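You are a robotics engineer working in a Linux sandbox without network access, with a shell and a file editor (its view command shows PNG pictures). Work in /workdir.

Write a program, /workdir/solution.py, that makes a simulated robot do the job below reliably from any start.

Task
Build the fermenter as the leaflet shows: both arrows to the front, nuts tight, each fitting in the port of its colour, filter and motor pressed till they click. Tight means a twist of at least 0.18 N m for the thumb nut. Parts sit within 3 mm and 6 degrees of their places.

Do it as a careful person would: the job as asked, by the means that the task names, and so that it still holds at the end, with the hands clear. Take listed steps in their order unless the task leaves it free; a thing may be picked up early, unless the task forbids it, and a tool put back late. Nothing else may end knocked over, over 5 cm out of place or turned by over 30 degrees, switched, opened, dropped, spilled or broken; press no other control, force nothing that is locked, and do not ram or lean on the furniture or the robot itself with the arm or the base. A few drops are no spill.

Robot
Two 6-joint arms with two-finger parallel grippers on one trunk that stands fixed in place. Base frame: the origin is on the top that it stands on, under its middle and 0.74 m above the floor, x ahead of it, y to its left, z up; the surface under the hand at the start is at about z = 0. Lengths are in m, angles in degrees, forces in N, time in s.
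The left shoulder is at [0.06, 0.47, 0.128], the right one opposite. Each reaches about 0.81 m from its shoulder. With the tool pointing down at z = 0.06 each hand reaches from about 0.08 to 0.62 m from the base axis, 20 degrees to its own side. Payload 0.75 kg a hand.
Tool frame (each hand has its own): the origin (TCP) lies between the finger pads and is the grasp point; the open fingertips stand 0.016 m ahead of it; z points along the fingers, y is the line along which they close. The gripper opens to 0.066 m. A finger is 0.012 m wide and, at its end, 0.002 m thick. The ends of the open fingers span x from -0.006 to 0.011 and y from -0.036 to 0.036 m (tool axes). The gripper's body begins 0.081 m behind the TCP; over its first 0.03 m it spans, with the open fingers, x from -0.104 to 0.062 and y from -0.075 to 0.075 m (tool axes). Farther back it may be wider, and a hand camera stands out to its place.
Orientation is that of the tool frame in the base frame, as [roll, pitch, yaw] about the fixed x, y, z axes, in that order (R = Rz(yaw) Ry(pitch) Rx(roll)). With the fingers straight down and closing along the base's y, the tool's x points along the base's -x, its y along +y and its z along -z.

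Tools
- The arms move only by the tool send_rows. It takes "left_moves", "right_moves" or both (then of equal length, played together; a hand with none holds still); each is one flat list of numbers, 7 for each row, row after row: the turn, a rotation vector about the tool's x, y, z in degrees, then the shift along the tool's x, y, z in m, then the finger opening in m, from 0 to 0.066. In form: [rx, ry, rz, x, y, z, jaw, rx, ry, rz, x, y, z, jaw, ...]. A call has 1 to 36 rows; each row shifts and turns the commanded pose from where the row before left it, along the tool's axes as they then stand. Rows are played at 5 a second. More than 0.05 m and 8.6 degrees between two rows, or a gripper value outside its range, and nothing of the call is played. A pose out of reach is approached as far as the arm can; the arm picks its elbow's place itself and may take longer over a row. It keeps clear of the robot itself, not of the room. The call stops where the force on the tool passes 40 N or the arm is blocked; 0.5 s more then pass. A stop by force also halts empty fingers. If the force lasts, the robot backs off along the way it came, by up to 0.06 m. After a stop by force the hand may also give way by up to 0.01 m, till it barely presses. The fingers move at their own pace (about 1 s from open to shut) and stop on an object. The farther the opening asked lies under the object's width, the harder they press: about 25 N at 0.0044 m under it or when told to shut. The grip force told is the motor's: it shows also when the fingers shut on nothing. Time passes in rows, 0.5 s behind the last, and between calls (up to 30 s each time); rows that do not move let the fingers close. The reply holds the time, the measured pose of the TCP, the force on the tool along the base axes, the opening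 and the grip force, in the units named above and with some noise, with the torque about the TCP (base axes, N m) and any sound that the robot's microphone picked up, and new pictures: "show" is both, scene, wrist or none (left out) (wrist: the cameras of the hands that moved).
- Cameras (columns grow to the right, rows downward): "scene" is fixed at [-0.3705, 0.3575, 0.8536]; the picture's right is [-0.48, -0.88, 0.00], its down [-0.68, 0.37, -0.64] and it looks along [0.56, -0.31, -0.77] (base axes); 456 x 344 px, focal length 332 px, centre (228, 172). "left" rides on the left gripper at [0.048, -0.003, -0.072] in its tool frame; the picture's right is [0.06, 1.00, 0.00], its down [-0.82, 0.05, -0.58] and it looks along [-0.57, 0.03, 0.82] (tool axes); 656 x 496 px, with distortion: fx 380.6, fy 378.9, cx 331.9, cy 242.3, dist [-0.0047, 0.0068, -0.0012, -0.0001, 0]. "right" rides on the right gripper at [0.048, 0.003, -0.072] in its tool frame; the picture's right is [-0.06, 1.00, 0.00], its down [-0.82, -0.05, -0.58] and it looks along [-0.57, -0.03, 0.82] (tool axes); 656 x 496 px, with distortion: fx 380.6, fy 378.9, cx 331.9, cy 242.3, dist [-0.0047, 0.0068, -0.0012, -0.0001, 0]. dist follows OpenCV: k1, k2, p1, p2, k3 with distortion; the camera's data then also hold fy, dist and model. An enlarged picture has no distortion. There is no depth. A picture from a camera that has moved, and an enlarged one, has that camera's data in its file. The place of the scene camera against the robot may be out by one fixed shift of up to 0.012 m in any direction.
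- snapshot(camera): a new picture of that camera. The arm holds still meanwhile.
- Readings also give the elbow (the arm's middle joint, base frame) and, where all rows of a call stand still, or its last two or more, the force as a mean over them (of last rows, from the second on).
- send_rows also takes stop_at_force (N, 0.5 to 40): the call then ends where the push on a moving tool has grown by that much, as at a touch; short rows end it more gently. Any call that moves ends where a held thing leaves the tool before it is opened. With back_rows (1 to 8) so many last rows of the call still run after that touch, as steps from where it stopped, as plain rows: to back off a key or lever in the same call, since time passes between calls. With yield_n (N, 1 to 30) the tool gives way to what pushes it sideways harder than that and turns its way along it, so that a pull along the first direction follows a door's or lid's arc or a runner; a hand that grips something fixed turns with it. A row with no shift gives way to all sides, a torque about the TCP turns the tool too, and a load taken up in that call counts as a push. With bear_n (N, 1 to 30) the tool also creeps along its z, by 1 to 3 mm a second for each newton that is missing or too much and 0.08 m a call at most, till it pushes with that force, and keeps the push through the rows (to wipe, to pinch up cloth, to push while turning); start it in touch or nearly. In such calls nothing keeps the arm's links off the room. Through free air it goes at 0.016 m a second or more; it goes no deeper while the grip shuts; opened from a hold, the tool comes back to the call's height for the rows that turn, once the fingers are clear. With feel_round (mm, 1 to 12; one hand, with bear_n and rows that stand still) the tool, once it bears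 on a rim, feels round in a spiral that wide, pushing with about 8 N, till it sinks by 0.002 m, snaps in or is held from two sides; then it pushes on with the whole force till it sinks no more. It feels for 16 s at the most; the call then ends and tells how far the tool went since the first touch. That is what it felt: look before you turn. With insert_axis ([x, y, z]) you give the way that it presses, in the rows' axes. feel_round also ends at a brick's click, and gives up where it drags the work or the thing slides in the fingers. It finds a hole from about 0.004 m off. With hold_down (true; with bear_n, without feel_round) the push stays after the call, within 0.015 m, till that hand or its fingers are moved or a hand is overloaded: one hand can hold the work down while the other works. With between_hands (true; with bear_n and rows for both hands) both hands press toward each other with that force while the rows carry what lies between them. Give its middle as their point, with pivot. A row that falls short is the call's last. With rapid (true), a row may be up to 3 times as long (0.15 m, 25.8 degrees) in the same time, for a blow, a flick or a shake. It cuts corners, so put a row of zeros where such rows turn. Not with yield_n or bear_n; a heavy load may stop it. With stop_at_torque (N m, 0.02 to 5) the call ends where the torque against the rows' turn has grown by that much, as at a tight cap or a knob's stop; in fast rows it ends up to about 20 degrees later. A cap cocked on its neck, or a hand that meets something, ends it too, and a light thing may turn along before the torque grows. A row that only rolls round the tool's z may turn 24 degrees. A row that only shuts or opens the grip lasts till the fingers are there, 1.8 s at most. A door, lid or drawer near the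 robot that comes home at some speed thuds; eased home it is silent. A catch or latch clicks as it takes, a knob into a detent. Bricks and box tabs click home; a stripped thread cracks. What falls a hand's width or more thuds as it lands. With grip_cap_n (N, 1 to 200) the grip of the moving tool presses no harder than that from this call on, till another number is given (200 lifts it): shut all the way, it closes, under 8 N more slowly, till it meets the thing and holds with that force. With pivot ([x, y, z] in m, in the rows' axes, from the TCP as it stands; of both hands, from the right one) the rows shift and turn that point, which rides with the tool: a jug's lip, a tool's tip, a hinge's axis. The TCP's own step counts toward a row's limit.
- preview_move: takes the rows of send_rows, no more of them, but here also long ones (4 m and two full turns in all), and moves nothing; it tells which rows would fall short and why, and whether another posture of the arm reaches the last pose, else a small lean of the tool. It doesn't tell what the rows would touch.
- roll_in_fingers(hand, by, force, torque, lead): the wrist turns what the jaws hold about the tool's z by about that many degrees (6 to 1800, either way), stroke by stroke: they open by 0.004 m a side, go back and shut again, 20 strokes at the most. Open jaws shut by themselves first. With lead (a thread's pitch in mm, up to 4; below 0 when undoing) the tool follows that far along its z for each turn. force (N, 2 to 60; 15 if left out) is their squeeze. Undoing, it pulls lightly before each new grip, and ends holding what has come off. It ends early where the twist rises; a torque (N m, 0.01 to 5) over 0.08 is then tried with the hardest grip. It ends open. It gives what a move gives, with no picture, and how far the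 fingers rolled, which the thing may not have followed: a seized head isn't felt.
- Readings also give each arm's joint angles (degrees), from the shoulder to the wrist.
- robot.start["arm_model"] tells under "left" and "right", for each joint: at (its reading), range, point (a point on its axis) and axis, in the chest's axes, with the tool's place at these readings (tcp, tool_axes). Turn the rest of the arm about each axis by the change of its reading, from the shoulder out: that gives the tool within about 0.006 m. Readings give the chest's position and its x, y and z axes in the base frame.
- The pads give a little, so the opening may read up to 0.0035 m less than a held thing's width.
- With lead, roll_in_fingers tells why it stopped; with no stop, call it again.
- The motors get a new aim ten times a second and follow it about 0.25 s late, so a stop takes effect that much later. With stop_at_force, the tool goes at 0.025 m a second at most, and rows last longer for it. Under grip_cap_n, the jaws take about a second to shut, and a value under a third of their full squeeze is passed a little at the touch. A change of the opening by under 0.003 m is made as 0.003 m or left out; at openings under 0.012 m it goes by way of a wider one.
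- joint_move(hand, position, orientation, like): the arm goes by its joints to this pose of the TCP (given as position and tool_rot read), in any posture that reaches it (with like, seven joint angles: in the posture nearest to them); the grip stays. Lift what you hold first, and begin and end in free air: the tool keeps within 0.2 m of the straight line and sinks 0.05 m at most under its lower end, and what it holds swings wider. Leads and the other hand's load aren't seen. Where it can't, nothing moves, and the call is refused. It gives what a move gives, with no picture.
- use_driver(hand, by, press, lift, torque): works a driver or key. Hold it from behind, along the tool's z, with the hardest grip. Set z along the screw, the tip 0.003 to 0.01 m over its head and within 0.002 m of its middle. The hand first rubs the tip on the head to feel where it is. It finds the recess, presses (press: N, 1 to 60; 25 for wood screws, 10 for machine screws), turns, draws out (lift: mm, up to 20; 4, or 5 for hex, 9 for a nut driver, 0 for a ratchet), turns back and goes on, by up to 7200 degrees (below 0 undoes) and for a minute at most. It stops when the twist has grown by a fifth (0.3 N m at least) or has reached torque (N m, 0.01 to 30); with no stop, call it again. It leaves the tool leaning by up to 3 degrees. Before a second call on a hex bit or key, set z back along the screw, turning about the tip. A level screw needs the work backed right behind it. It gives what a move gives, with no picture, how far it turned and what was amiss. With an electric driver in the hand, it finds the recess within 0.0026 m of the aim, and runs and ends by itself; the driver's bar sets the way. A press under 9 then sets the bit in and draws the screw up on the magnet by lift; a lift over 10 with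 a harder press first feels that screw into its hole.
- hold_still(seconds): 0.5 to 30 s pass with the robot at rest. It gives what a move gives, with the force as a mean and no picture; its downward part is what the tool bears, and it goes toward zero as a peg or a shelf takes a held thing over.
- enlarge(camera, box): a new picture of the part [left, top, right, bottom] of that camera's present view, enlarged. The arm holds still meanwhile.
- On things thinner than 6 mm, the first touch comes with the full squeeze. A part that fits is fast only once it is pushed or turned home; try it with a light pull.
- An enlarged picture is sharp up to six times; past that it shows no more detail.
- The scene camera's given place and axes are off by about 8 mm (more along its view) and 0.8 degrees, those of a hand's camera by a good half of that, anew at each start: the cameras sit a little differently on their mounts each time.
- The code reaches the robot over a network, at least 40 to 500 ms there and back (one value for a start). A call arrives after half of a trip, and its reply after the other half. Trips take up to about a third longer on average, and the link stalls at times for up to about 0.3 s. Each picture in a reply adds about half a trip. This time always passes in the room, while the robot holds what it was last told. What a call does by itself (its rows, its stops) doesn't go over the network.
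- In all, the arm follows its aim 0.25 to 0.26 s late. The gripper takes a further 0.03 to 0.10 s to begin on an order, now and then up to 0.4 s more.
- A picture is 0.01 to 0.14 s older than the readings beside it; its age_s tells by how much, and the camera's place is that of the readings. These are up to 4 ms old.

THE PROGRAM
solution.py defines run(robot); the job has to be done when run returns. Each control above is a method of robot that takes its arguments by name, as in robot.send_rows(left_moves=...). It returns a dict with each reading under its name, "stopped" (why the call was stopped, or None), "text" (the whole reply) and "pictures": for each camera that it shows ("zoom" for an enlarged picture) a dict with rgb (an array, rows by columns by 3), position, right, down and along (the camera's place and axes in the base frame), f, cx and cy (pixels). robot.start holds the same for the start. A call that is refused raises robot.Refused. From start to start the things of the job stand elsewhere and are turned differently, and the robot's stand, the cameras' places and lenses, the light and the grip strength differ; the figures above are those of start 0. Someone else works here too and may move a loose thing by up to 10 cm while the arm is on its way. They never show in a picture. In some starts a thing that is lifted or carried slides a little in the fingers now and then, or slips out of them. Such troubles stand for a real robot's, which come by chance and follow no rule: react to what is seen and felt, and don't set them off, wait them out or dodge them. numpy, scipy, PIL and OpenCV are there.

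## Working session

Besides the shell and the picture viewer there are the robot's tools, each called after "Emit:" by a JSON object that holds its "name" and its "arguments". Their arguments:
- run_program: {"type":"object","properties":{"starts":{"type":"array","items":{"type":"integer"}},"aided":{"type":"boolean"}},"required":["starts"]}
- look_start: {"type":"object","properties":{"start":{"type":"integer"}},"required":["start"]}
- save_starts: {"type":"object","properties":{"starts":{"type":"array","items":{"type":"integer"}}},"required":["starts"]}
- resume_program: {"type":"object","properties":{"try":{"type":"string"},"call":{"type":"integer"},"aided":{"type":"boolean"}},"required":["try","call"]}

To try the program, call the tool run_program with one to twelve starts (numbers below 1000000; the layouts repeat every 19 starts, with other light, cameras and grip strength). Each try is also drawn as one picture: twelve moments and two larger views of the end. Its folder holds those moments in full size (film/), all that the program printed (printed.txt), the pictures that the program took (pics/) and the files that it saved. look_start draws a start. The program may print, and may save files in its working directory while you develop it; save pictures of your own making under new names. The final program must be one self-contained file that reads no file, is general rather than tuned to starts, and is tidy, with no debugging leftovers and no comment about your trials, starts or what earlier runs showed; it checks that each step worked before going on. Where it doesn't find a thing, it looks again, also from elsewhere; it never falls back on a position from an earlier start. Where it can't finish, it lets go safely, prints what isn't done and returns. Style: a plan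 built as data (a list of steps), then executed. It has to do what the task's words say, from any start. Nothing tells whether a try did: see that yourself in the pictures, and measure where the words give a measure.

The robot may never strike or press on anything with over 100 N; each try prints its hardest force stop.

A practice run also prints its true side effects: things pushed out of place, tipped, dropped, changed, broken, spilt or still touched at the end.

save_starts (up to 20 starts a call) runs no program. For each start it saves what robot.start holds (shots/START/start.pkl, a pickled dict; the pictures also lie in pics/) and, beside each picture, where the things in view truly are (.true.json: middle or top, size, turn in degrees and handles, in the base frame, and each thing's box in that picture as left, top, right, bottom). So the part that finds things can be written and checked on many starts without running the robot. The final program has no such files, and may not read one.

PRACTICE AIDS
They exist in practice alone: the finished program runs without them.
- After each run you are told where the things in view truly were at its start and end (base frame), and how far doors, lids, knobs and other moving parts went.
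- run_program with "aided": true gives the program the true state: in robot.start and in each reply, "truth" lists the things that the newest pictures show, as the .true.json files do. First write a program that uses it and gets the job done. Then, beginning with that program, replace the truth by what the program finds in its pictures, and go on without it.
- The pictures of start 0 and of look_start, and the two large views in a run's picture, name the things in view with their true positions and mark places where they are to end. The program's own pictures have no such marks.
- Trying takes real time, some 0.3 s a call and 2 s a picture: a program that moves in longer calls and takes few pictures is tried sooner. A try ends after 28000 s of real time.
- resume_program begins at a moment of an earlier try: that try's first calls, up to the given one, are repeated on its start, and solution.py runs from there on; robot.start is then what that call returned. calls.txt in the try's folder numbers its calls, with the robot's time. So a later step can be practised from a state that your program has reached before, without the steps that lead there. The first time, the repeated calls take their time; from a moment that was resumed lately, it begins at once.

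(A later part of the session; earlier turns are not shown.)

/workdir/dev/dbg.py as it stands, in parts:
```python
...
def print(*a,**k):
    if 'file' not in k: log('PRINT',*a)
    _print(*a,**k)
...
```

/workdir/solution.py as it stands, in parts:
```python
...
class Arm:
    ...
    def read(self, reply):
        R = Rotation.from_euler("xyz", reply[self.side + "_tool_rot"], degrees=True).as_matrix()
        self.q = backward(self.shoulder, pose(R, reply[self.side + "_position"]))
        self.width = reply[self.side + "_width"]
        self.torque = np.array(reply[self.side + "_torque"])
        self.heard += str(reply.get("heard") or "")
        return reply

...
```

View /workdir/runs/043_start159/film.png

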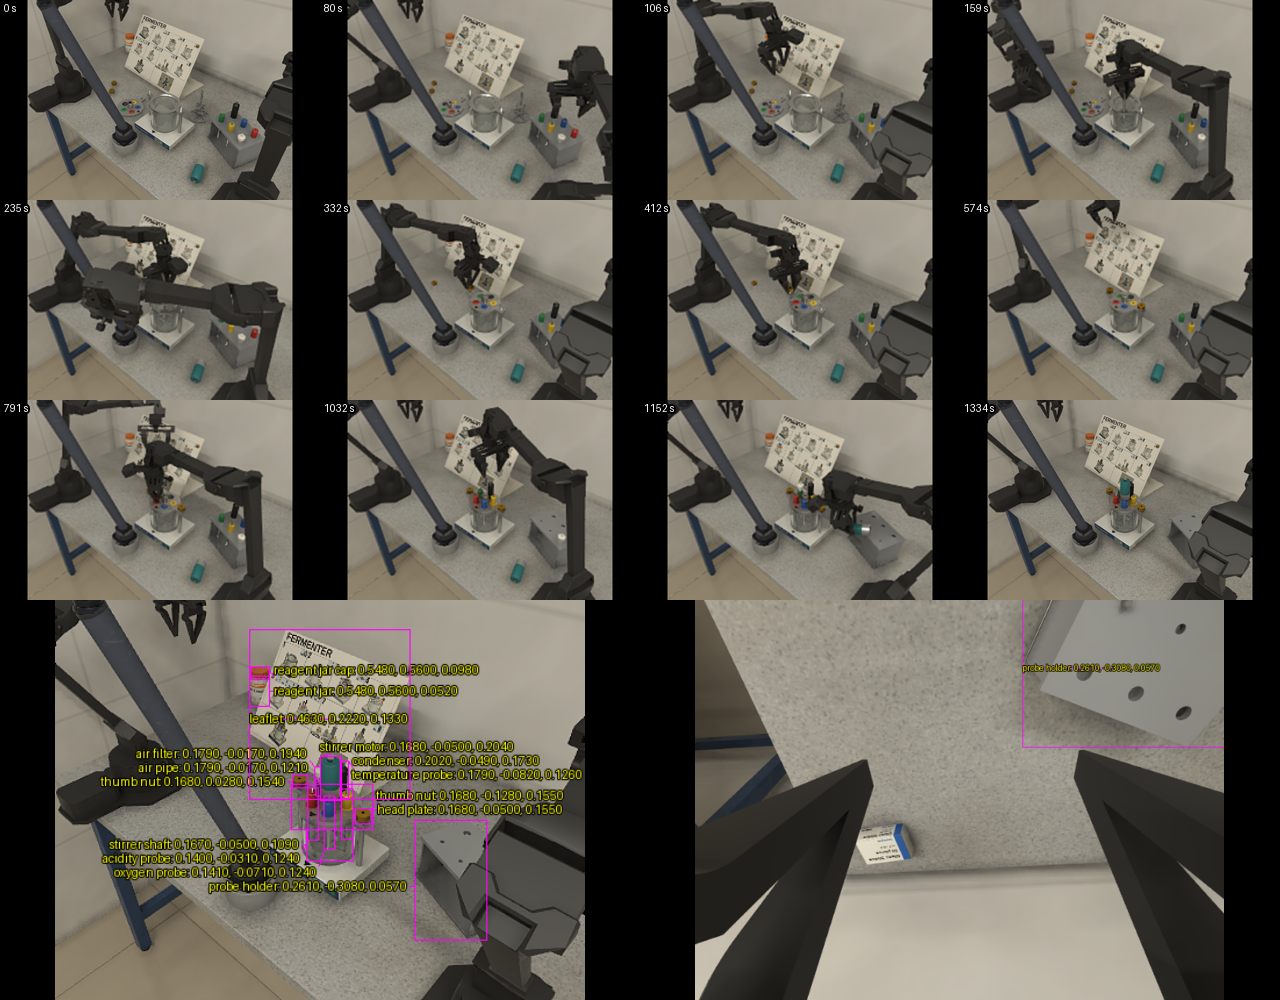

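```bash
cd /workdir && ls runs/043_start159 && ls runs/043_start159/pics | wc -l && cat dev/margins.py | head -50 && head -5 runs/043_start159/calls.txt && grep -n -i "left the\|leaves\|thud\|snap\|crack" runs/043_start159/calls.txt | cut -c1-260 | head -30
```

```text
calls.txt
film
film.png
pics
printed.txt
solution.py
200
import glob,re,sys,collections
import numpy as np
S=collections.defaultdict(list)
for f in sorted(sum([glob.glob(f'/workdir/runs/{p}*/log.txt') for p in sys.argv[1].split(',')],[])):
    best={}; step=''; txt=open(f).read(); bad={int(x) for x in re.findall(r'(\d+) PRINT.*(?:not where|not in its)',txt)}
    phase='sight'
    for l in txt.split('\n'):
        if ' STEP ' in l: step=l.split('STEP ')[1].split(' t=')[0].replace('first ','').replace('second ',''); phase='sight'
        if ' closed ' in l: phase='meas'
        if ' way ' in l: phase='sight'
        if 'lowered True' in l or ' roll ' in l or ' press ' in l: phase='conf'
        m=re.match(r'(\d+)\s+fit (.) (.*?) (\d+)/(\d+)',l)
        if m and int(m[1]) not in bad:
            k=(m[1],m[3]); h,c=int(m[4]),int(m[5])
            if k not in best or (h/max(c,1)>=0.6 and h>=25 and h**3/max(c,1)**2>1.5*best[k][0]**3/max(best[k][1],1)**2): best[k]=(h,c,step.split()[0]+'/'+phase)
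    for (n,name),(h,c,st) in best.items():
        if c>=20: S[(name.split()[-1],st)].append((h/c,f'{h}/{c}@{f.split("/")[-2].replace("_start",":")}#{n}'))
for k,v in sorted(S.items()):
    v.sort(); print(k,len(v),f'med {v[len(v)//2][0]:.2f}',*[f'{s:.2f} {t}' for s,t in v[:2]])
1 1.9 s send_rows
2 4.1 s send_rows
3 4.2 s snapshot
4 6.5 s send_rows
5 6.5 s snapshot
3:3 4.2 s snapshot
5:5 6.5 s snapshot
7:7 8.9 s snapshot
9:9 11.0 s snapshot
12:12 23.1 s snapshot
14:14 25.4 s snapshot
16:16 27.8 s snapshot
18:18 29.9 s snapshot
20:20 62.9 s snapshot
22:22 67.6 s snapshot
24:24 74.6 s snapshot
26:26 79.9 s snapshot
28:28 85.9 s snapshot
31:31 94.9 s snapshot
33:33 100.4 s snapshot
35:35 105.7 s snapshot
37:37 110.5 s snapshot
40:40 124.6 s snapshot
42:42 126.2 s snapshot
53:53 147.4 s snapshot
67:67 174.8 s snapshot
71:71 182.6 s snapshot
73:73 189.2 s snapshot
75:75 191.3 s snapshot
87:87 217.7 s snapshot
116:116 265.4 s snapshot
118:118 267.6 s snapshot
127:127 281.2 s snapshot
129:129 289.7 s snapshot
131:131 291.9 s snapshot
```

Emit:
{"name": "run_program", "arguments": {"starts": [162,163,164,165,166,167,168,169,170,171,172,173]}}

```text
start 162: the program ran to its end; ended at 1355 s after 598 calls; force stops 0; side effects: none; picture: runs/044_start162/film.png
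truly, at the start (base frame, m): stirrer shaft middle [0.249, 0.254, 0.073], turned -166.0 degrees; head plate middle [0.07, 0.265, 0.017], turned -94.0 degrees; acidity probe middle [0.347, -0.274, 0.082], turned -54.0 degrees; oxygen probe middle [0.315, -0.23, 0.082], turned -54.0 degrees; temperature probe middle [0.27, -0.263, 0.084], turned -54.0 degrees; air pipe middle [0.237, -0.219, 0.079], turned -54.0 degrees; condenser middle [0.282, -0.185, 0.131], turned -54.0 degrees; thumb nut middle [0.273, 0.41, 0.009], turned 63.0 degrees; thumb nut middle [0.215, 0.345, 0.009], turned 149.0 degrees; air filter middle [0.302, -0.307, 0.122], turned 126.0 degrees; stirrer motor middle [0.09, -0.189, 0.018], turned -3.0 degrees; probe holder middle [0.292, -0.246, 0.057], turned -54.0 degrees; fermenter stand middle [0.168, 0.05, 0.079], turned -90.0 degrees; leaflet middle [0.454, 0.292, 0.133], turned -90.0 degrees
truly, at the end (base frame, m): stirrer shaft middle [0.168, 0.05, 0.109], turned 162.0 degrees; head plate middle [0.168, 0.05, 0.155], turned -91.0 degrees; acidity probe middle [0.141, 0.071, 0.124], turned 40.0 degrees; oxygen probe middle [0.141, 0.03, 0.124], turned -51.0 degrees; temperature probe middle [0.179, 0.017, 0.126], turned -21.0 degrees; air pipe middle [0.179, 0.082, 0.121], turned 77.0 degrees; condenser middle [0.203, 0.05, 0.173], turned -20.0 degrees; thumb nut middle [0.168, 0.128, 0.154], turned -114.0 degrees; thumb nut middle [0.168, -0.028, 0.155], turned 136.0 degrees; air filter middle [0.179, 0.082, 0.194], turned -153.0 degrees; stirrer motor middle [0.169, 0.05, 0.204], turned -46.0 degrees; probe holder middle [0.292, -0.246, 0.057], turned -54.0 degrees; leaflet middle [0.454, 0.292, 0.133], turned -90.0 degrees; reagent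 jar cap middle [0.548, 0.66, 0.098], turned -75.0 degrees; glass slide carton middle [0.548, -0.53, 0.014], turned -83.0 degrees; reagent jar middle [0.548, 0.66, 0.052], turned -75.0 degrees
The fermenter is built.

start 163: the program ran to its end; ended at 1243 s after 628 calls; force stops 0; side effects: none; picture: runs/044_start163/film.png
truly, at the start (base frame, m): stirrer shaft middle [0.285, 0.144, 0.073], turned -175.0 degrees; head plate middle [0.039, 0.256, 0.017], turned -74.0 degrees; acidity probe middle [0.29, -0.334, 0.082], turned -119.0 degrees; oxygen probe middle [0.317, -0.286, 0.082], turned -119.0 degrees; temperature probe middle [0.268, -0.259, 0.084], turned -119.0 degrees; air pipe middle [0.295, -0.211, 0.079], turned -119.0 degrees; condenser middle [0.344, -0.238, 0.131], turned -119.0 degrees; thumb nut middle [0.162, 0.218, 0.009], turned 85.0 degrees; thumb nut middle [0.332, 0.275, 0.009], turned 95.0 degrees; air filter middle [0.241, -0.307, 0.122], turned 61.0 degrees; stirrer motor middle [0.05, -0.288, 0.018], turned -84.0 degrees; probe holder middle [0.293, -0.272, 0.057], turned -119.0 degrees; reagent jar cap middle [0.548, 0.56, 0.098], turned -75.0 degrees; reagent jar middle [0.548, 0.56, 0.052], turned -75.0 degrees; leaflet middle [0.504, 0.219, 0.133], turned -85.0 degrees; fermenter stand middle [0.168, -0.05, 0.079], turned -90.0 degrees
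truly, at the end (base frame, m): stirrer shaft middle [0.167, -0.051, 0.109], turned 155.0 degrees; head plate middle [0.167, -0.051, 0.155], turned -90.0 degrees; acidity probe middle [0.14, -0.031, 0.124], turned -17.0 degrees; oxygen probe middle [0.139, -0.071, 0.124], turned -90.0 degrees; temperature probe middle [0.178, -0.084, 0.126], turned -40.0 degrees; air pipe middle [0.179, -0.019, 0.121], turned -68.0 degrees; condenser middle [0.202, -0.051, 0.173], turned -111.0 degrees; thumb nut middle [0.168, -0.128, 0.155], turned -66.0 degrees; thumb nut middle [0.168, 0.028, 0.154], turned -14.0 degrees; air filter middle [0.179, -0.019, 0.194], turned 126.0 degrees; stirrer motor middle [0.167, -0.051, 0.204], turned -172.0 degrees; probe holder middle [0.293, -0.272, 0.057], turned -119.0 degrees; reagent jar cap middle [0.548, 0.56, 0.098], turned -75.0 degrees; reagent jar middle [0.548, 0.56, 0.052], turned -75.0 degrees; leaflet middle [0.504, 0.219, 0.133], turned -85.0 degrees
place motor: the motor is not where it was
The fermenter is built.

start 164: the program ran to its end; ended at 1383 s after 652 calls; force stops 0; side effects: none; picture: runs/044_start164/film.png
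truly, at the start (base frame, m): stirrer shaft middle [0.196, 0.166, 0.073], turned -47.0 degrees; head plate middle [0.037, 0.25, 0.017], turned -99.0 degrees; acidity probe middle [0.353, -0.384, 0.082], turned -83.0 degrees; oxygen probe middle [0.346, -0.33, 0.082], turned -83.0 degrees; temperature probe middle [0.29, -0.337, 0.084], turned -83.0 degrees; air pipe middle [0.284, -0.282, 0.079], turned -83.0 degrees; condenser middle [0.339, -0.275, 0.131], turned -83.0 degrees; thumb nut middle [0.151, 0.304, 0.009], turned -18.0 degrees; thumb nut middle [0.201, 0.284, 0.009], turned -112.0 degrees; air filter middle [0.297, -0.391, 0.122], turned 97.0 degrees; stirrer motor middle [0.055, -0.258, 0.018], turned -122.0 degrees; reagent jar cap middle [0.548, 0.56, 0.098], turned -75.0 degrees; probe holder middle [0.318, -0.333, 0.057], turned -83.0 degrees; reagent jar middle [0.548, 0.56, 0.052], turned -75.0 degrees; glass slide carton middle [0.548, -0.63, 0.014], turned -83.0 degrees; leaflet middle [0.438, 0.093, 0.133], turned -77.0 degrees
truly, at the end (base frame, m): stirrer shaft middle [0.168, -0.049, 0.109], turned -55.0 degrees; head plate middle [0.168, -0.05, 0.155], turned -91.0 degrees; acidity probe middle [0.14, -0.031, 0.124], turned 29.0 degrees; oxygen probe middle [0.14, -0.071, 0.124], turned -90.0 degrees; temperature probe middle [0.178, -0.084, 0.126], turned 10.0 degrees; air pipe middle [0.178, -0.019, 0.121], turned -61.0 degrees; condenser middle [0.201, -0.051, 0.173], turned -41.0 degrees; thumb nut middle [0.168, 0.028, 0.154], turned -79.0 degrees; thumb nut middle [0.168, -0.128, 0.155], turned 92.0 degrees; air filter middle [0.178, -0.019, 0.194], turned -170.0 degrees; stirrer motor middle [0.168, -0.05, 0.204], turned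 80.0 degrees; probe holder middle [0.318, -0.333, 0.057], turned -83.0 degrees
place first nut: the first nut is not where it was
The fermenter is built.

start 165: the program ran to its end; ended at 1382 s after 637 calls; force stops 0; side effects: none; picture: runs/044_start165/film.png
truly, at the start (base frame, m): stirrer shaft middle [0.259, 0.384, 0.073], turned 176.0 degrees; head plate middle [0.054, 0.272, 0.017], turned 170.0 degrees; acidity probe middle [0.304, -0.307, 0.082], turned -67.0 degrees; oxygen probe middle [0.283, -0.256, 0.082], turned -67.0 degrees; temperature probe middle [0.231, -0.278, 0.084], turned -67.0 degrees; air pipe middle [0.209, -0.228, 0.079], turned -67.0 degrees; condenser middle [0.261, -0.206, 0.131], turned -67.0 degrees; thumb nut middle [0.188, 0.174, 0.009], turned -106.0 degrees; thumb nut middle [0.337, 0.166, 0.009], turned -173.0 degrees; air filter middle [0.253, -0.329, 0.122], turned 113.0 degrees; stirrer motor middle [0.01, -0.248, 0.018], turned 104.0 degrees; probe holder middle [0.257, -0.267, 0.057], turned -67.0 degrees; reagent jar cap middle [0.548, 0.56, 0.098], turned -75.0 degrees; reagent jar middle [0.548, 0.56, 0.052], turned -75.0 degrees; fermenter stand middle [0.168, -0.05, 0.079], turned -90.0 degrees; leaflet middle [0.51, 0.163, 0.133], turned -92.0 degrees
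truly, at the end (base frame, m): stirrer shaft middle [0.168, -0.049, 0.109], turned 116.0 degrees; head plate middle [0.168, -0.05, 0.155], turned -91.0 degrees; acidity probe middle [0.14, -0.031, 0.124], turned 29.0 degrees; oxygen probe middle [0.14, -0.071, 0.124], turned -90.0 degrees; temperature probe middle [0.177, -0.083, 0.126], turned -1.0 degrees; air pipe middle [0.178, -0.019, 0.121], turned -61.0 degrees; condenser middle [0.201, -0.051, 0.173], turned -41.0 degrees; thumb nut middle [0.168, -0.128, 0.155], turned 64.0 degrees; thumb nut middle [0.168, 0.028, 0.154], turned 95.0 degrees; air filter middle [0.178, -0.019, 0.194], turned -171.0 degrees; stirrer motor middle [0.168, -0.05, 0.204], turned 99.0 degrees; probe holder middle [0.257, -0.267, 0.057], turned -67.0 degrees; reagent jar cap middle [0.548, 0.56, 0.098], turned -75.0 degrees; reagent jar middle [0.548, 0.56, 0.052], turned -75.0 degrees
The fermenter is built.

start 166: the program ran to its end; ended at 1114 s after 573 calls; force stops 0; side effects: none; picture: runs/044_start166/film.png
truly, at the start (base frame, m): stirrer shaft middle [0.218, 0.132, 0.073], turned 1.0 degrees; head plate middle [0.049, 0.161, 0.017], turned 16.0 degrees; acidity probe middle [0.351, -0.355, 0.082], turned -63.0 degrees; oxygen probe middle [0.326, -0.306, 0.082], turned -63.0 degrees; temperature probe middle [0.276, -0.332, 0.084], turned -63.0 degrees; air pipe middle [0.251, -0.283, 0.079], turned -63.0 degrees; condenser middle [0.301, -0.257, 0.131], turned -63.0 degrees; thumb nut middle [0.27, 0.23, 0.009], turned 177.0 degrees; air filter middle [0.301, -0.381, 0.122], turned 117.0 degrees; stirrer motor middle [0.065, -0.276, 0.018], turned 156.0 degrees; probe holder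 middle [0.301, -0.319, 0.057], turned -63.0 degrees; reagent jar cap middle [0.548, 0.56, 0.098], turned -75.0 degrees; reagent jar middle [0.548, 0.56, 0.052], turned -75.0 degrees; leaflet middle [0.432, 0.197, 0.133], turned -90.0 degrees; glass slide carton middle [0.548, -0.63, 0.014], turned -83.0 degrees
truly, at the end (base frame, m): stirrer shaft middle [0.168, -0.05, 0.109], turned -19.0 degrees; head plate middle [0.167, -0.05, 0.155], turned -90.0 degrees; acidity probe middle [0.14, -0.03, 0.124], turned 40.0 degrees; oxygen probe middle [0.139, -0.07, 0.124], turned -90.0 degrees; temperature probe middle [0.177, -0.083, 0.126], turned 9.0 degrees; air pipe middle [0.178, -0.018, 0.121], turned -50.0 degrees; condenser middle [0.201, -0.051, 0.173], turned -30.0 degrees; thumb nut middle [0.168, 0.028, 0.154], turned -127.0 degrees; thumb nut middle [0.168, -0.128, 0.155], turned 45.0 degrees; air filter middle [0.178, -0.018, 0.194], turned -150.0 degrees; stirrer motor middle [0.167, -0.05, 0.204], turned -11.0 degrees; probe holder middle [0.301, -0.319, 0.057], turned -63.0 degrees; reagent jar cap middle [0.548, 0.56, 0.098], turned -75.0 degrees; leaflet middle [0.432, 0.197, 0.133], turned -90.0 degrees
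place first nut: the first nut is not where it was
The fermenter is built.

start 167: the program ran to its end; ended at 1113 s after 586 calls; force stops 0; side effects: none; picture: runs/044_start167/film.png
truly, at the start (base frame, m): stirrer shaft middle [0.283, 0.203, 0.073], turned -88.0 degrees; head plate middle [0.111, 0.234, 0.017], turned 1.0 degrees; acidity probe middle [0.262, -0.325, 0.082], turned -74.0 degrees; oxygen probe middle [0.246, -0.272, 0.082], turned -74.0 degrees; temperature probe middle [0.192, -0.287, 0.084], turned -74.0 degrees; air pipe middle [0.177, -0.235, 0.079], turned -74.0 degrees; condenser middle [0.231, -0.219, 0.131], turned -74.0 degrees; thumb nut middle [0.186, 0.358, 0.009], turned 72.0 degrees; thumb nut middle [0.326, 0.373, 0.009], turned 102.0 degrees; air filter middle [0.208, -0.34, 0.122], turned 106.0 degrees; stirrer motor middle [0.018, -0.292, 0.018], turned 89.0 degrees; probe holder middle [0.219, -0.28, 0.057], turned -74.0 degrees; reagent jar cap middle [0.548, 0.61, 0.098], turned -75.0 degrees; leaflet middle [0.487, 0.298, 0.133], turned -85.0 degrees; reagent jar middle [0.548, 0.61, 0.052], turned -75.0 degrees; glass slide carton middle [0.548, -0.58, 0.014], turned -83.0 degrees
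truly, at the end (base frame, m): stirrer shaft middle [0.168, 0.0, 0.109], turned -116.0 degrees; head plate middle [0.168, 0.0, 0.155], turned -90.0 degrees; acidity probe middle [0.14, 0.019, 0.124], turned 20.0 degrees; oxygen probe middle [0.14, -0.021, 0.124], turned -90.0 degrees; temperature probe middle [0.178, -0.033, 0.126], turned -5.0 degrees; air pipe middle [0.179, 0.033, 0.121], turned -53.0 degrees; condenser middle [0.201, 0.0, 0.173], turned -100.0 degrees; thumb nut middle [0.168, -0.078, 0.155], turned 167.0 degrees; thumb nut middle [0.168, 0.078, 0.154], turned 4.0 degrees; air filter middle [0.179, 0.033, 0.194], turned -179.0 degrees; stirrer motor middle [0.168, 0.0, 0.204], turned -110.0 degrees; probe holder middle [0.219, -0.28, 0.057], turned -74.0 degrees; leaflet middle [0.487, 0.298, 0.133], turned -85.0 degrees; reagent jar cap middle [0.548, 0.61, 0.098], turned -75.0 degrees; reagent jar middle [0.548, 0.61, 0.052], turned -75.0 degrees; glass slide carton middle [0.548, -0.58, 0.014], turned -83.0 degrees
place second nut: the left arm cannot reach where it should
place second nut: the left arm cannot reach where it should
The fermenter is built.

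start 168: the program ran to its end; ended at 1139 s after 581 calls; force stops 0; side effects: none; picture: runs/044_start168/film.png
truly, at the start (base frame, m): stirrer shaft middle [0.27, 0.135, 0.073], turned 80.0 degrees; head plate middle [0.055, 0.163, 0.017], turned -18.0 degrees; acidity probe middle [0.313, -0.324, 0.082], turned -105.0 degrees; oxygen probe middle [0.327, -0.271, 0.082], turned -105.0 degrees; temperature probe middle [0.273, -0.257, 0.084], turned -105.0 degrees; air pipe middle [0.287, -0.203, 0.079], turned -105.0 degrees; condenser middle [0.341, -0.218, 0.131], turned -105.0 degrees; thumb nut middle [0.222, 0.244, 0.009], turned 103.0 degrees; thumb nut middle [0.31, 0.289, 0.009], turned -165.0 degrees; air filter middle [0.259, -0.31, 0.122], turned 75.0 degrees; stirrer motor middle [0.12, -0.234, 0.018], turned -83.0 degrees; probe holder middle [0.3, -0.264, 0.057], turned -105.0 degrees; reagent jar cap middle [0.548, 0.56, 0.098], turned -75.0 degrees; reagent jar middle [0.548, 0.56, 0.052], turned -75.0 degrees; fermenter stand middle [0.168, -0.05, 0.079], turned -90.0 degrees; leaflet middle [0.48, 0.122, 0.133], turned -79.0 degrees
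truly, at the end (base frame, m): stirrer shaft middle [0.168, -0.049, 0.109], turned 60.0 degrees; head plate middle [0.168, -0.05, 0.155], turned -90.0 degrees; acidity probe middle [0.142, -0.03, 0.124], turned -11.0 degrees; oxygen probe middle [0.141, -0.07, 0.124], turned -89.0 degrees; temperature probe middle [0.179, -0.083, 0.126], turned -30.0 degrees; air pipe middle [0.178, -0.018, 0.121], turned -60.0 degrees; condenser middle [0.203, -0.05, 0.173], turned -60.0 degrees; thumb nut middle [0.168, -0.128, 0.155], turned -67.0 degrees; thumb nut middle [0.168, 0.028, 0.154], turned -173.0 degrees; air filter middle [0.178, -0.018, 0.194], turned 141.0 degrees; stirrer motor middle [0.168, -0.05, 0.204], turned -50.0 degrees; probe holder middle [0.3, -0.264, 0.057], turned -105.0 degrees; reagent jar cap middle [0.548, 0.56, 0.098], turned -75.0 degrees; reagent jar middle [0.548, 0.56, 0.052], turned -75.0 degrees
place motor: the right arm cannot reach where it should
The fermenter is built.

start 169: the program ran to its end; ended at 1268 s after 655 calls; force stops 0; side effects: none; picture: runs/044_start169/film.png
truly, at the start (base frame, m): stirrer shaft middle [0.229, 0.133, 0.073], turned -84.0 degrees; head plate middle [0.025, 0.225, 0.017], turned -136.0 degrees; acidity probe middle [0.372, -0.279, 0.082], turned -81.0 degrees; oxygen probe middle [0.363, -0.224, 0.082], turned -81.0 degrees; temperature probe middle [0.308, -0.233, 0.084], turned -81.0 degrees; air pipe middle [0.299, -0.179, 0.079], turned -81.0 degrees; condenser middle [0.354, -0.17, 0.131], turned -81.0 degrees; thumb nut middle [0.18, 0.275, 0.009], turned 91.0 degrees; thumb nut middle [0.261, 0.239, 0.009], turned 140.0 degrees; air filter middle [0.316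, -0.288, 0.122], turned 99.0 degrees; stirrer motor middle [0.033, -0.251, 0.018], turned 29.0 degrees; probe holder middle [0.335, -0.229, 0.057], turned -81.0 degrees; reagent jar cap middle [0.548, 0.56, 0.098], turned -75.0 degrees; reagent jar middle [0.548, 0.56, 0.052], turned -75.0 degrees; leaflet middle [0.473, 0.201, 0.133], turned -85.0 degrees; fermenter stand middle [0.168, -0.05, 0.079], turned -90.0 degrees
truly, at the end (base frame, m): stirrer shaft middle [0.168, -0.05, 0.109], turned -93.0 degrees; head plate middle [0.168, -0.05, 0.155], turned -91.0 degrees; acidity probe middle [0.141, -0.03, 0.124], turned 27.0 degrees; oxygen probe middle [0.14, -0.07, 0.124], turned -90.0 degrees; temperature probe middle [0.178, -0.083, 0.126], turned -1.0 degrees; air pipe middle [0.178, -0.019, 0.121], turned -64.0 degrees; condenser middle [0.201, -0.051, 0.173], turned -91.0 degrees; thumb nut middle [0.168, -0.128, 0.155], turned -172.0 degrees; thumb nut middle [0.168, 0.028, 0.154], turned 8.0 degrees; air filter middle [0.178, -0.018, 0.194], turned 179.0 degrees; stirrer motor middle [0.168, -0.05, 0.204], turned 66.0 degrees; probe holder middle [0.335, -0.229, 0.057], turned -81.0 degrees; reagent jar cap middle [0.548, 0.56, 0.098], turned -75.0 degrees; reagent jar middle [0.548, 0.56, 0.052], turned -75.0 degrees; leaflet middle [0.473, 0.201, 0.133], turned -85.0 degrees
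The fermenter is built.

start 170: the program ran to its end; ended at 1309 s after 590 calls; force stops 0; side effects: none; picture: runs/044_start170/film.png
truly, at the start (base frame, m): stirrer shaft middle [0.237, 0.17, 0.073], turned -19.0 degrees; head plate middle [0.007, 0.201, 0.017], turned -75.0 degrees; acidity probe middle [0.337, -0.366, 0.082], turned -55.0 degrees; oxygen probe middle [0.305, -0.321, 0.082], turned -55.0 degrees; temperature probe middle [0.259, -0.353, 0.084], turned -55.0 degrees; air pipe middle [0.227, -0.308, 0.079], turned -55.0 degrees; condenser middle [0.273, -0.276, 0.131], turned -55.0 degrees; thumb nut middle [0.153, 0.299, 0.009], turned 162.0 degrees; thumb nut middle [0.242, 0.286, 0.009], turned -148.0 degrees; air filter middle [0.291, -0.398, 0.122], turned 125.0 degrees; stirrer motor middle [0.006, -0.214, 0.018], turned -126.0 degrees; probe holder middle [0.282, -0.337, 0.057], turned -55.0 degrees; leaflet middle [0.435, 0.264, 0.133], turned -89.0 degrees; reagent jar cap middle [0.548, 0.56, 0.098], turned -75.0 degrees; reagent jar middle [0.548, 0.56, 0.052], turned -75.0 degrees; fermenter stand middle [0.168, -0.05, 0.079], turned -90.0 degrees
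truly, at the end (base frame, m): stirrer shaft middle [0.167, -0.049, 0.109], turned -43.0 degrees; head plate middle [0.168, -0.049, 0.155], turned -90.0 degrees; acidity probe middle [0.141, -0.029, 0.124], turned 50.0 degrees; oxygen probe middle [0.139, -0.069, 0.124], turned 20.0 degrees; temperature probe middle [0.178, -0.081, 0.126], turned 30.0 degrees; air pipe middle [0.179, -0.017, 0.121], turned -40.0 degrees; condenser middle [0.202, -0.048, 0.173], turned -50.0 degrees; thumb nut middle [0.168, 0.028, 0.154], turned 71.0 degrees; thumb nut middle [0.168, -0.128, 0.155], turned 65.0 degrees; air filter middle [0.179, -0.017, 0.194], turned -149.0 degrees; stirrer motor middle [0.168, -0.049, 0.204], turned 97.0 degrees; probe holder middle [0.282, -0.337, 0.057], turned -55.0 degrees; leaflet middle [0.435, 0.264, 0.133], turned -89.0 degrees
The fermenter is built.

start 171: the program ran to its end; ended at 1131 s after 564 calls; force stops 0; side effects: none; picture: runs/044_start171/film.png
truly, at the start (base frame, m): stirrer shaft middle [0.391, -0.1, 0.073], turned -80.0 degrees; head plate middle [0.039, 0.275, 0.017], turned -65.0 degrees; acidity probe middle [0.261, -0.351, 0.082], turned -69.0 degrees; oxygen probe middle [0.241, -0.3, 0.082], turned -69.0 degrees; temperature probe middle [0.189, -0.32, 0.084], turned -69.0 degrees; air pipe middle [0.169, -0.269, 0.079], turned -69.0 degrees; condenser middle [0.221, -0.249, 0.131], turned -69.0 degrees; thumb nut middle [0.211, 0.233, 0.009], turned 49.0 degrees; thumb nut middle [0.175, 0.289, 0.009], turned -161.0 degrees; air filter middle [0.209, -0.372, 0.122], turned 111.0 degrees; stirrer motor middle [0.003, -0.227, 0.018], turned 164.0 degrees; probe holder middle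 [0.215, -0.31, 0.057], turned -69.0 degrees; reagent jar cap middle [0.548, 0.56, 0.098], turned -75.0 degrees; reagent jar middle [0.548, 0.56, 0.052], turned -75.0 degrees; leaflet middle [0.464, 0.237, 0.133], turned -76.0 degrees; fermenter stand middle [0.168, -0.05, 0.079], turned -90.0 degrees
truly, at the end (base frame, m): stirrer shaft middle [0.169, -0.049, 0.109], turned -50.0 degrees; head plate middle [0.168, -0.049, 0.155], turned -90.0 degrees; acidity probe middle [0.141, -0.028, 0.124], turned 30.0 degrees; oxygen probe middle [0.141, -0.068, 0.124], turned -90.0 degrees; temperature probe middle [0.178, -0.082, 0.126], turned -10.0 degrees; air pipe middle [0.179, -0.017, 0.121], turned -61.0 degrees; condenser middle [0.202, -0.048, 0.173], turned -81.0 degrees; thumb nut middle [0.168, 0.028, 0.154], turned -51.0 degrees; thumb nut middle [0.168, -0.128, 0.155], turned 18.0 degrees; air filter middle [0.179, -0.017, 0.194], turned -172.0 degrees; stirrer motor middle [0.168, -0.049, 0.204], turned 98.0 degrees; probe holder middle [0.215, -0.31, 0.057], turned -69.0 degrees; leaflet middle [0.464, 0.237, 0.133], turned -76.0 degrees; reagent jar middle [0.548, 0.56, 0.052], turned -75.0 degrees
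The fermenter is built.

start 172: the program ran to its end; ended at 1181 s after 582 calls; force stops 0; side effects: none; picture: runs/044_start172/film.png
truly, at the start (base frame, m): stirrer shaft middle [0.278, 0.176, 0.073], turned -12.0 degrees; head plate middle [0.06, 0.198, 0.017], turned 100.0 degrees; acidity probe middle [0.247, -0.389, 0.082], turned -84.0 degrees; oxygen probe middle [0.241, -0.335, 0.082], turned -84.0 degrees; temperature probe middle [0.186, -0.341, 0.084], turned -84.0 degrees; air pipe middle [0.18, -0.286, 0.079], turned -84.0 degrees; condenser middle [0.235, -0.28, 0.131], turned -84.0 degrees; thumb nut middle [0.15, 0.347, 0.009], turned -88.0 degrees; thumb nut middle [0.18, 0.295, 0.009], turned 129.0 degrees; air filter middle [0.192, -0.395, 0.122], turned 96.0 degrees; stirrer motor middle [0.035, -0.254, 0.018], turned 71.0 degrees; probe holder middle [0.213, -0.338, 0.057], turned -84.0 degrees; reagent jar cap middle [0.548, 0.56, 0.098], turned -75.0 degrees; reagent jar middle [0.548, 0.56, 0.052], turned -75.0 degrees; leaflet middle [0.491, 0.164, 0.133], turned -85.0 degrees; fermenter stand middle [0.168, -0.05, 0.079], turned -90.0 degrees
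truly, at the end (base frame, m): stirrer shaft middle [0.168, -0.049, 0.109], turned -31.0 degrees; head plate middle [0.169, -0.048, 0.155], turned -89.0 degrees; acidity probe middle [0.141, -0.029, 0.124], turned 22.0 degrees; oxygen probe middle [0.141, -0.069, 0.124], turned -88.0 degrees; temperature probe middle [0.18, -0.079, 0.126], turned -8.0 degrees; air pipe middle [0.179, -0.015, 0.121], turned -59.0 degrees; condenser middle [0.203, -0.047, 0.173], turned -49.0 degrees; thumb nut middle [0.169, -0.127, 0.155], turned 109.0 degrees; thumb nut middle [0.168, 0.029, 0.154], turned 52.0 degrees; air filter middle [0.179, -0.015, 0.194], turned -179.0 degrees; stirrer motor middle [0.169, -0.048, 0.204], turned 90.0 degrees; probe holder middle [0.213, -0.338, 0.057], turned -84.0 degrees; reagent jar cap middle [0.548, 0.56, 0.098], turned -75.0 degrees; reagent jar middle [0.548, 0.56, 0.052], turned -75.0 degrees
The fermenter is built.

start 173: the program ran to its end; ended at 1156 s after 588 calls; force stops 0; side effects: none; picture: runs/044_start173/film.png
truly, at the start (base frame, m): stirrer shaft middle [0.214, 0.162, 0.073], turned 39.0 degrees; head plate middle [0.012, 0.25, 0.017], turned -62.0 degrees; acidity probe middle [0.29, -0.343, 0.082], turned -79.0 degrees; oxygen probe middle [0.28, -0.289, 0.082], turned -79.0 degrees; temperature probe middle [0.225, -0.3, 0.084], turned -79.0 degrees; air pipe middle [0.214, -0.246, 0.079], turned -79.0 degrees; condenser middle [0.269, -0.235, 0.131], turned -79.0 degrees; thumb nut middle [0.16, 0.282, 0.009], turned -53.0 degrees; thumb nut middle [0.219, 0.264, 0.009], turned 89.0 degrees; air filter middle [0.235, -0.354, 0.122], turned 101.0 degrees; stirrer motor middle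 [0.02, -0.248, 0.018], turned 19.0 degrees; probe holder middle [0.252, -0.294, 0.057], turned -79.0 degrees; reagent jar cap middle [0.548, 0.56, 0.098], turned -75.0 degrees; reagent jar middle [0.548, 0.56, 0.052], turned -75.0 degrees; leaflet middle [0.505, 0.166, 0.133], turned -90.0 degrees
truly, at the end (base frame, m): stirrer shaft middle [0.167, -0.051, 0.109], turned 19.0 degrees; head plate middle [0.168, -0.05, 0.155], turned -90.0 degrees; acidity probe middle [0.14, -0.03, 0.124], turned 20.0 degrees; oxygen probe middle [0.14, -0.071, 0.124], turned -90.0 degrees; temperature probe middle [0.177, -0.082, 0.126], turned -10.0 degrees; air pipe middle [0.178, -0.018, 0.121], turned -56.0 degrees; condenser middle [0.201, -0.05, 0.173], turned -40.0 degrees; thumb nut middle [0.168, 0.028, 0.154], turned -124.0 degrees; thumb nut middle [0.168, -0.128, 0.155], turned -60.0 degrees; air filter middle [0.178, -0.018, 0.194], turned 168.0 degrees; stirrer motor middle [0.168, -0.05, 0.204], turned 9.0 degrees; probe holder middle [0.252, -0.295, 0.057], turned -79.0 degrees; reagent jar cap middle [0.548, 0.56, 0.098], turned -75.0 degrees; reagent jar middle [0.548, 0.56, 0.052], turned -75.0 degrees
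The fermenter is built.
```

```bash
cd /workdir && ls runs/043_start159/pics | grep png | sed -n 26,50p | tr '\n' ' '; echo; cat dev/pm.py | head -20; cmp solution.py runs/044_start173/solution.py && cmp solution.py runs/043_start150/solution.py && echo same
python - <<'E'
import ast,re
src=open('solution.py').read(); t=ast.parse(src)
names=[n.name for n in ast.walk(t) if isinstance(n,(ast.FunctionDef,ast.ClassDef))]
names+=[x.id for n in t.body if isinstance(n,ast.Assign) for tg in n.targets for x in ast.walk(tg) if isinstance(x,ast.Name)]
names+=[a.asname or a.name for n in t.body if isinstance(n,(ast.Import,ast.ImportFrom)) for a in n.names]
print('unused:',[n for n in set(names) if len(re.findall(r'\b'+n+r'\b',src))<2 and not n.startswith('__')])
print([l.strip() for l in src.split('\n') if re.search(r'truth|open\(|imwrite|pickle|start \d|print\(',l)])
E
```

```text
084_left.png 089_left.png 091_left.png 093_left.png 107_left.png 108_zoom.png 136_zoom.png 140_left.png 142_left.png 152_left.png 154_left.png 156_left.png 168_left.png 171_left.png 173_left.png 180_left.png 203_left.png 205_left.png 207_left.png 210_left.png 212_left.png 214_left.png 224_left.png 236_left.png 238_left.png 
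import sys,glob,os
from PIL import Image,ImageDraw
run=sys.argv[1]; ids=sys.argv[2]; cols=int(sys.argv[3]); w=int(sys.argv[4])
fs=sorted(glob.glob(f'/workdir/runs/{run}/pics/*.png'))
if '-' in ids:
    lo,hi=map(int,ids.split('-')); fs=[f for f in fs if lo<=int(os.path.basename(f).split('_')[0])<=hi]
else:
    s=set(map(int,ids.split(','))); fs=[f for f in fs if int(os.path.basename(f).split('_')[0]) in s]
h=w*496//656
M=Image.new('RGB',(cols*w,h*((len(fs)+cols-1)//cols)))
for k,f in enumerate(fs):
    im=Image.open(f).convert('RGB').resize((w,h)); ImageDraw.Draw(im).text((3,3),os.path.basename(f),fill=(255,255,0)); M.paste(im,((k%cols)*w,(k//cols)*h))
M.save(sys.argv[5] if len(sys.argv)>5 else '/workdir/out/m.png')
same
unused: ['run']
['print(f"{skill} {name or \'\'}: {trouble}")', 'print("Not done:", ", ".join(f"{skill} {name}" for skill, name in PLAN[index:] if name))', 'print("The fermenter is built.")']
```

```bash
cd /workdir && python dev/pm.py 043_start159 140-238 4 400
```

```text
(no output)
```

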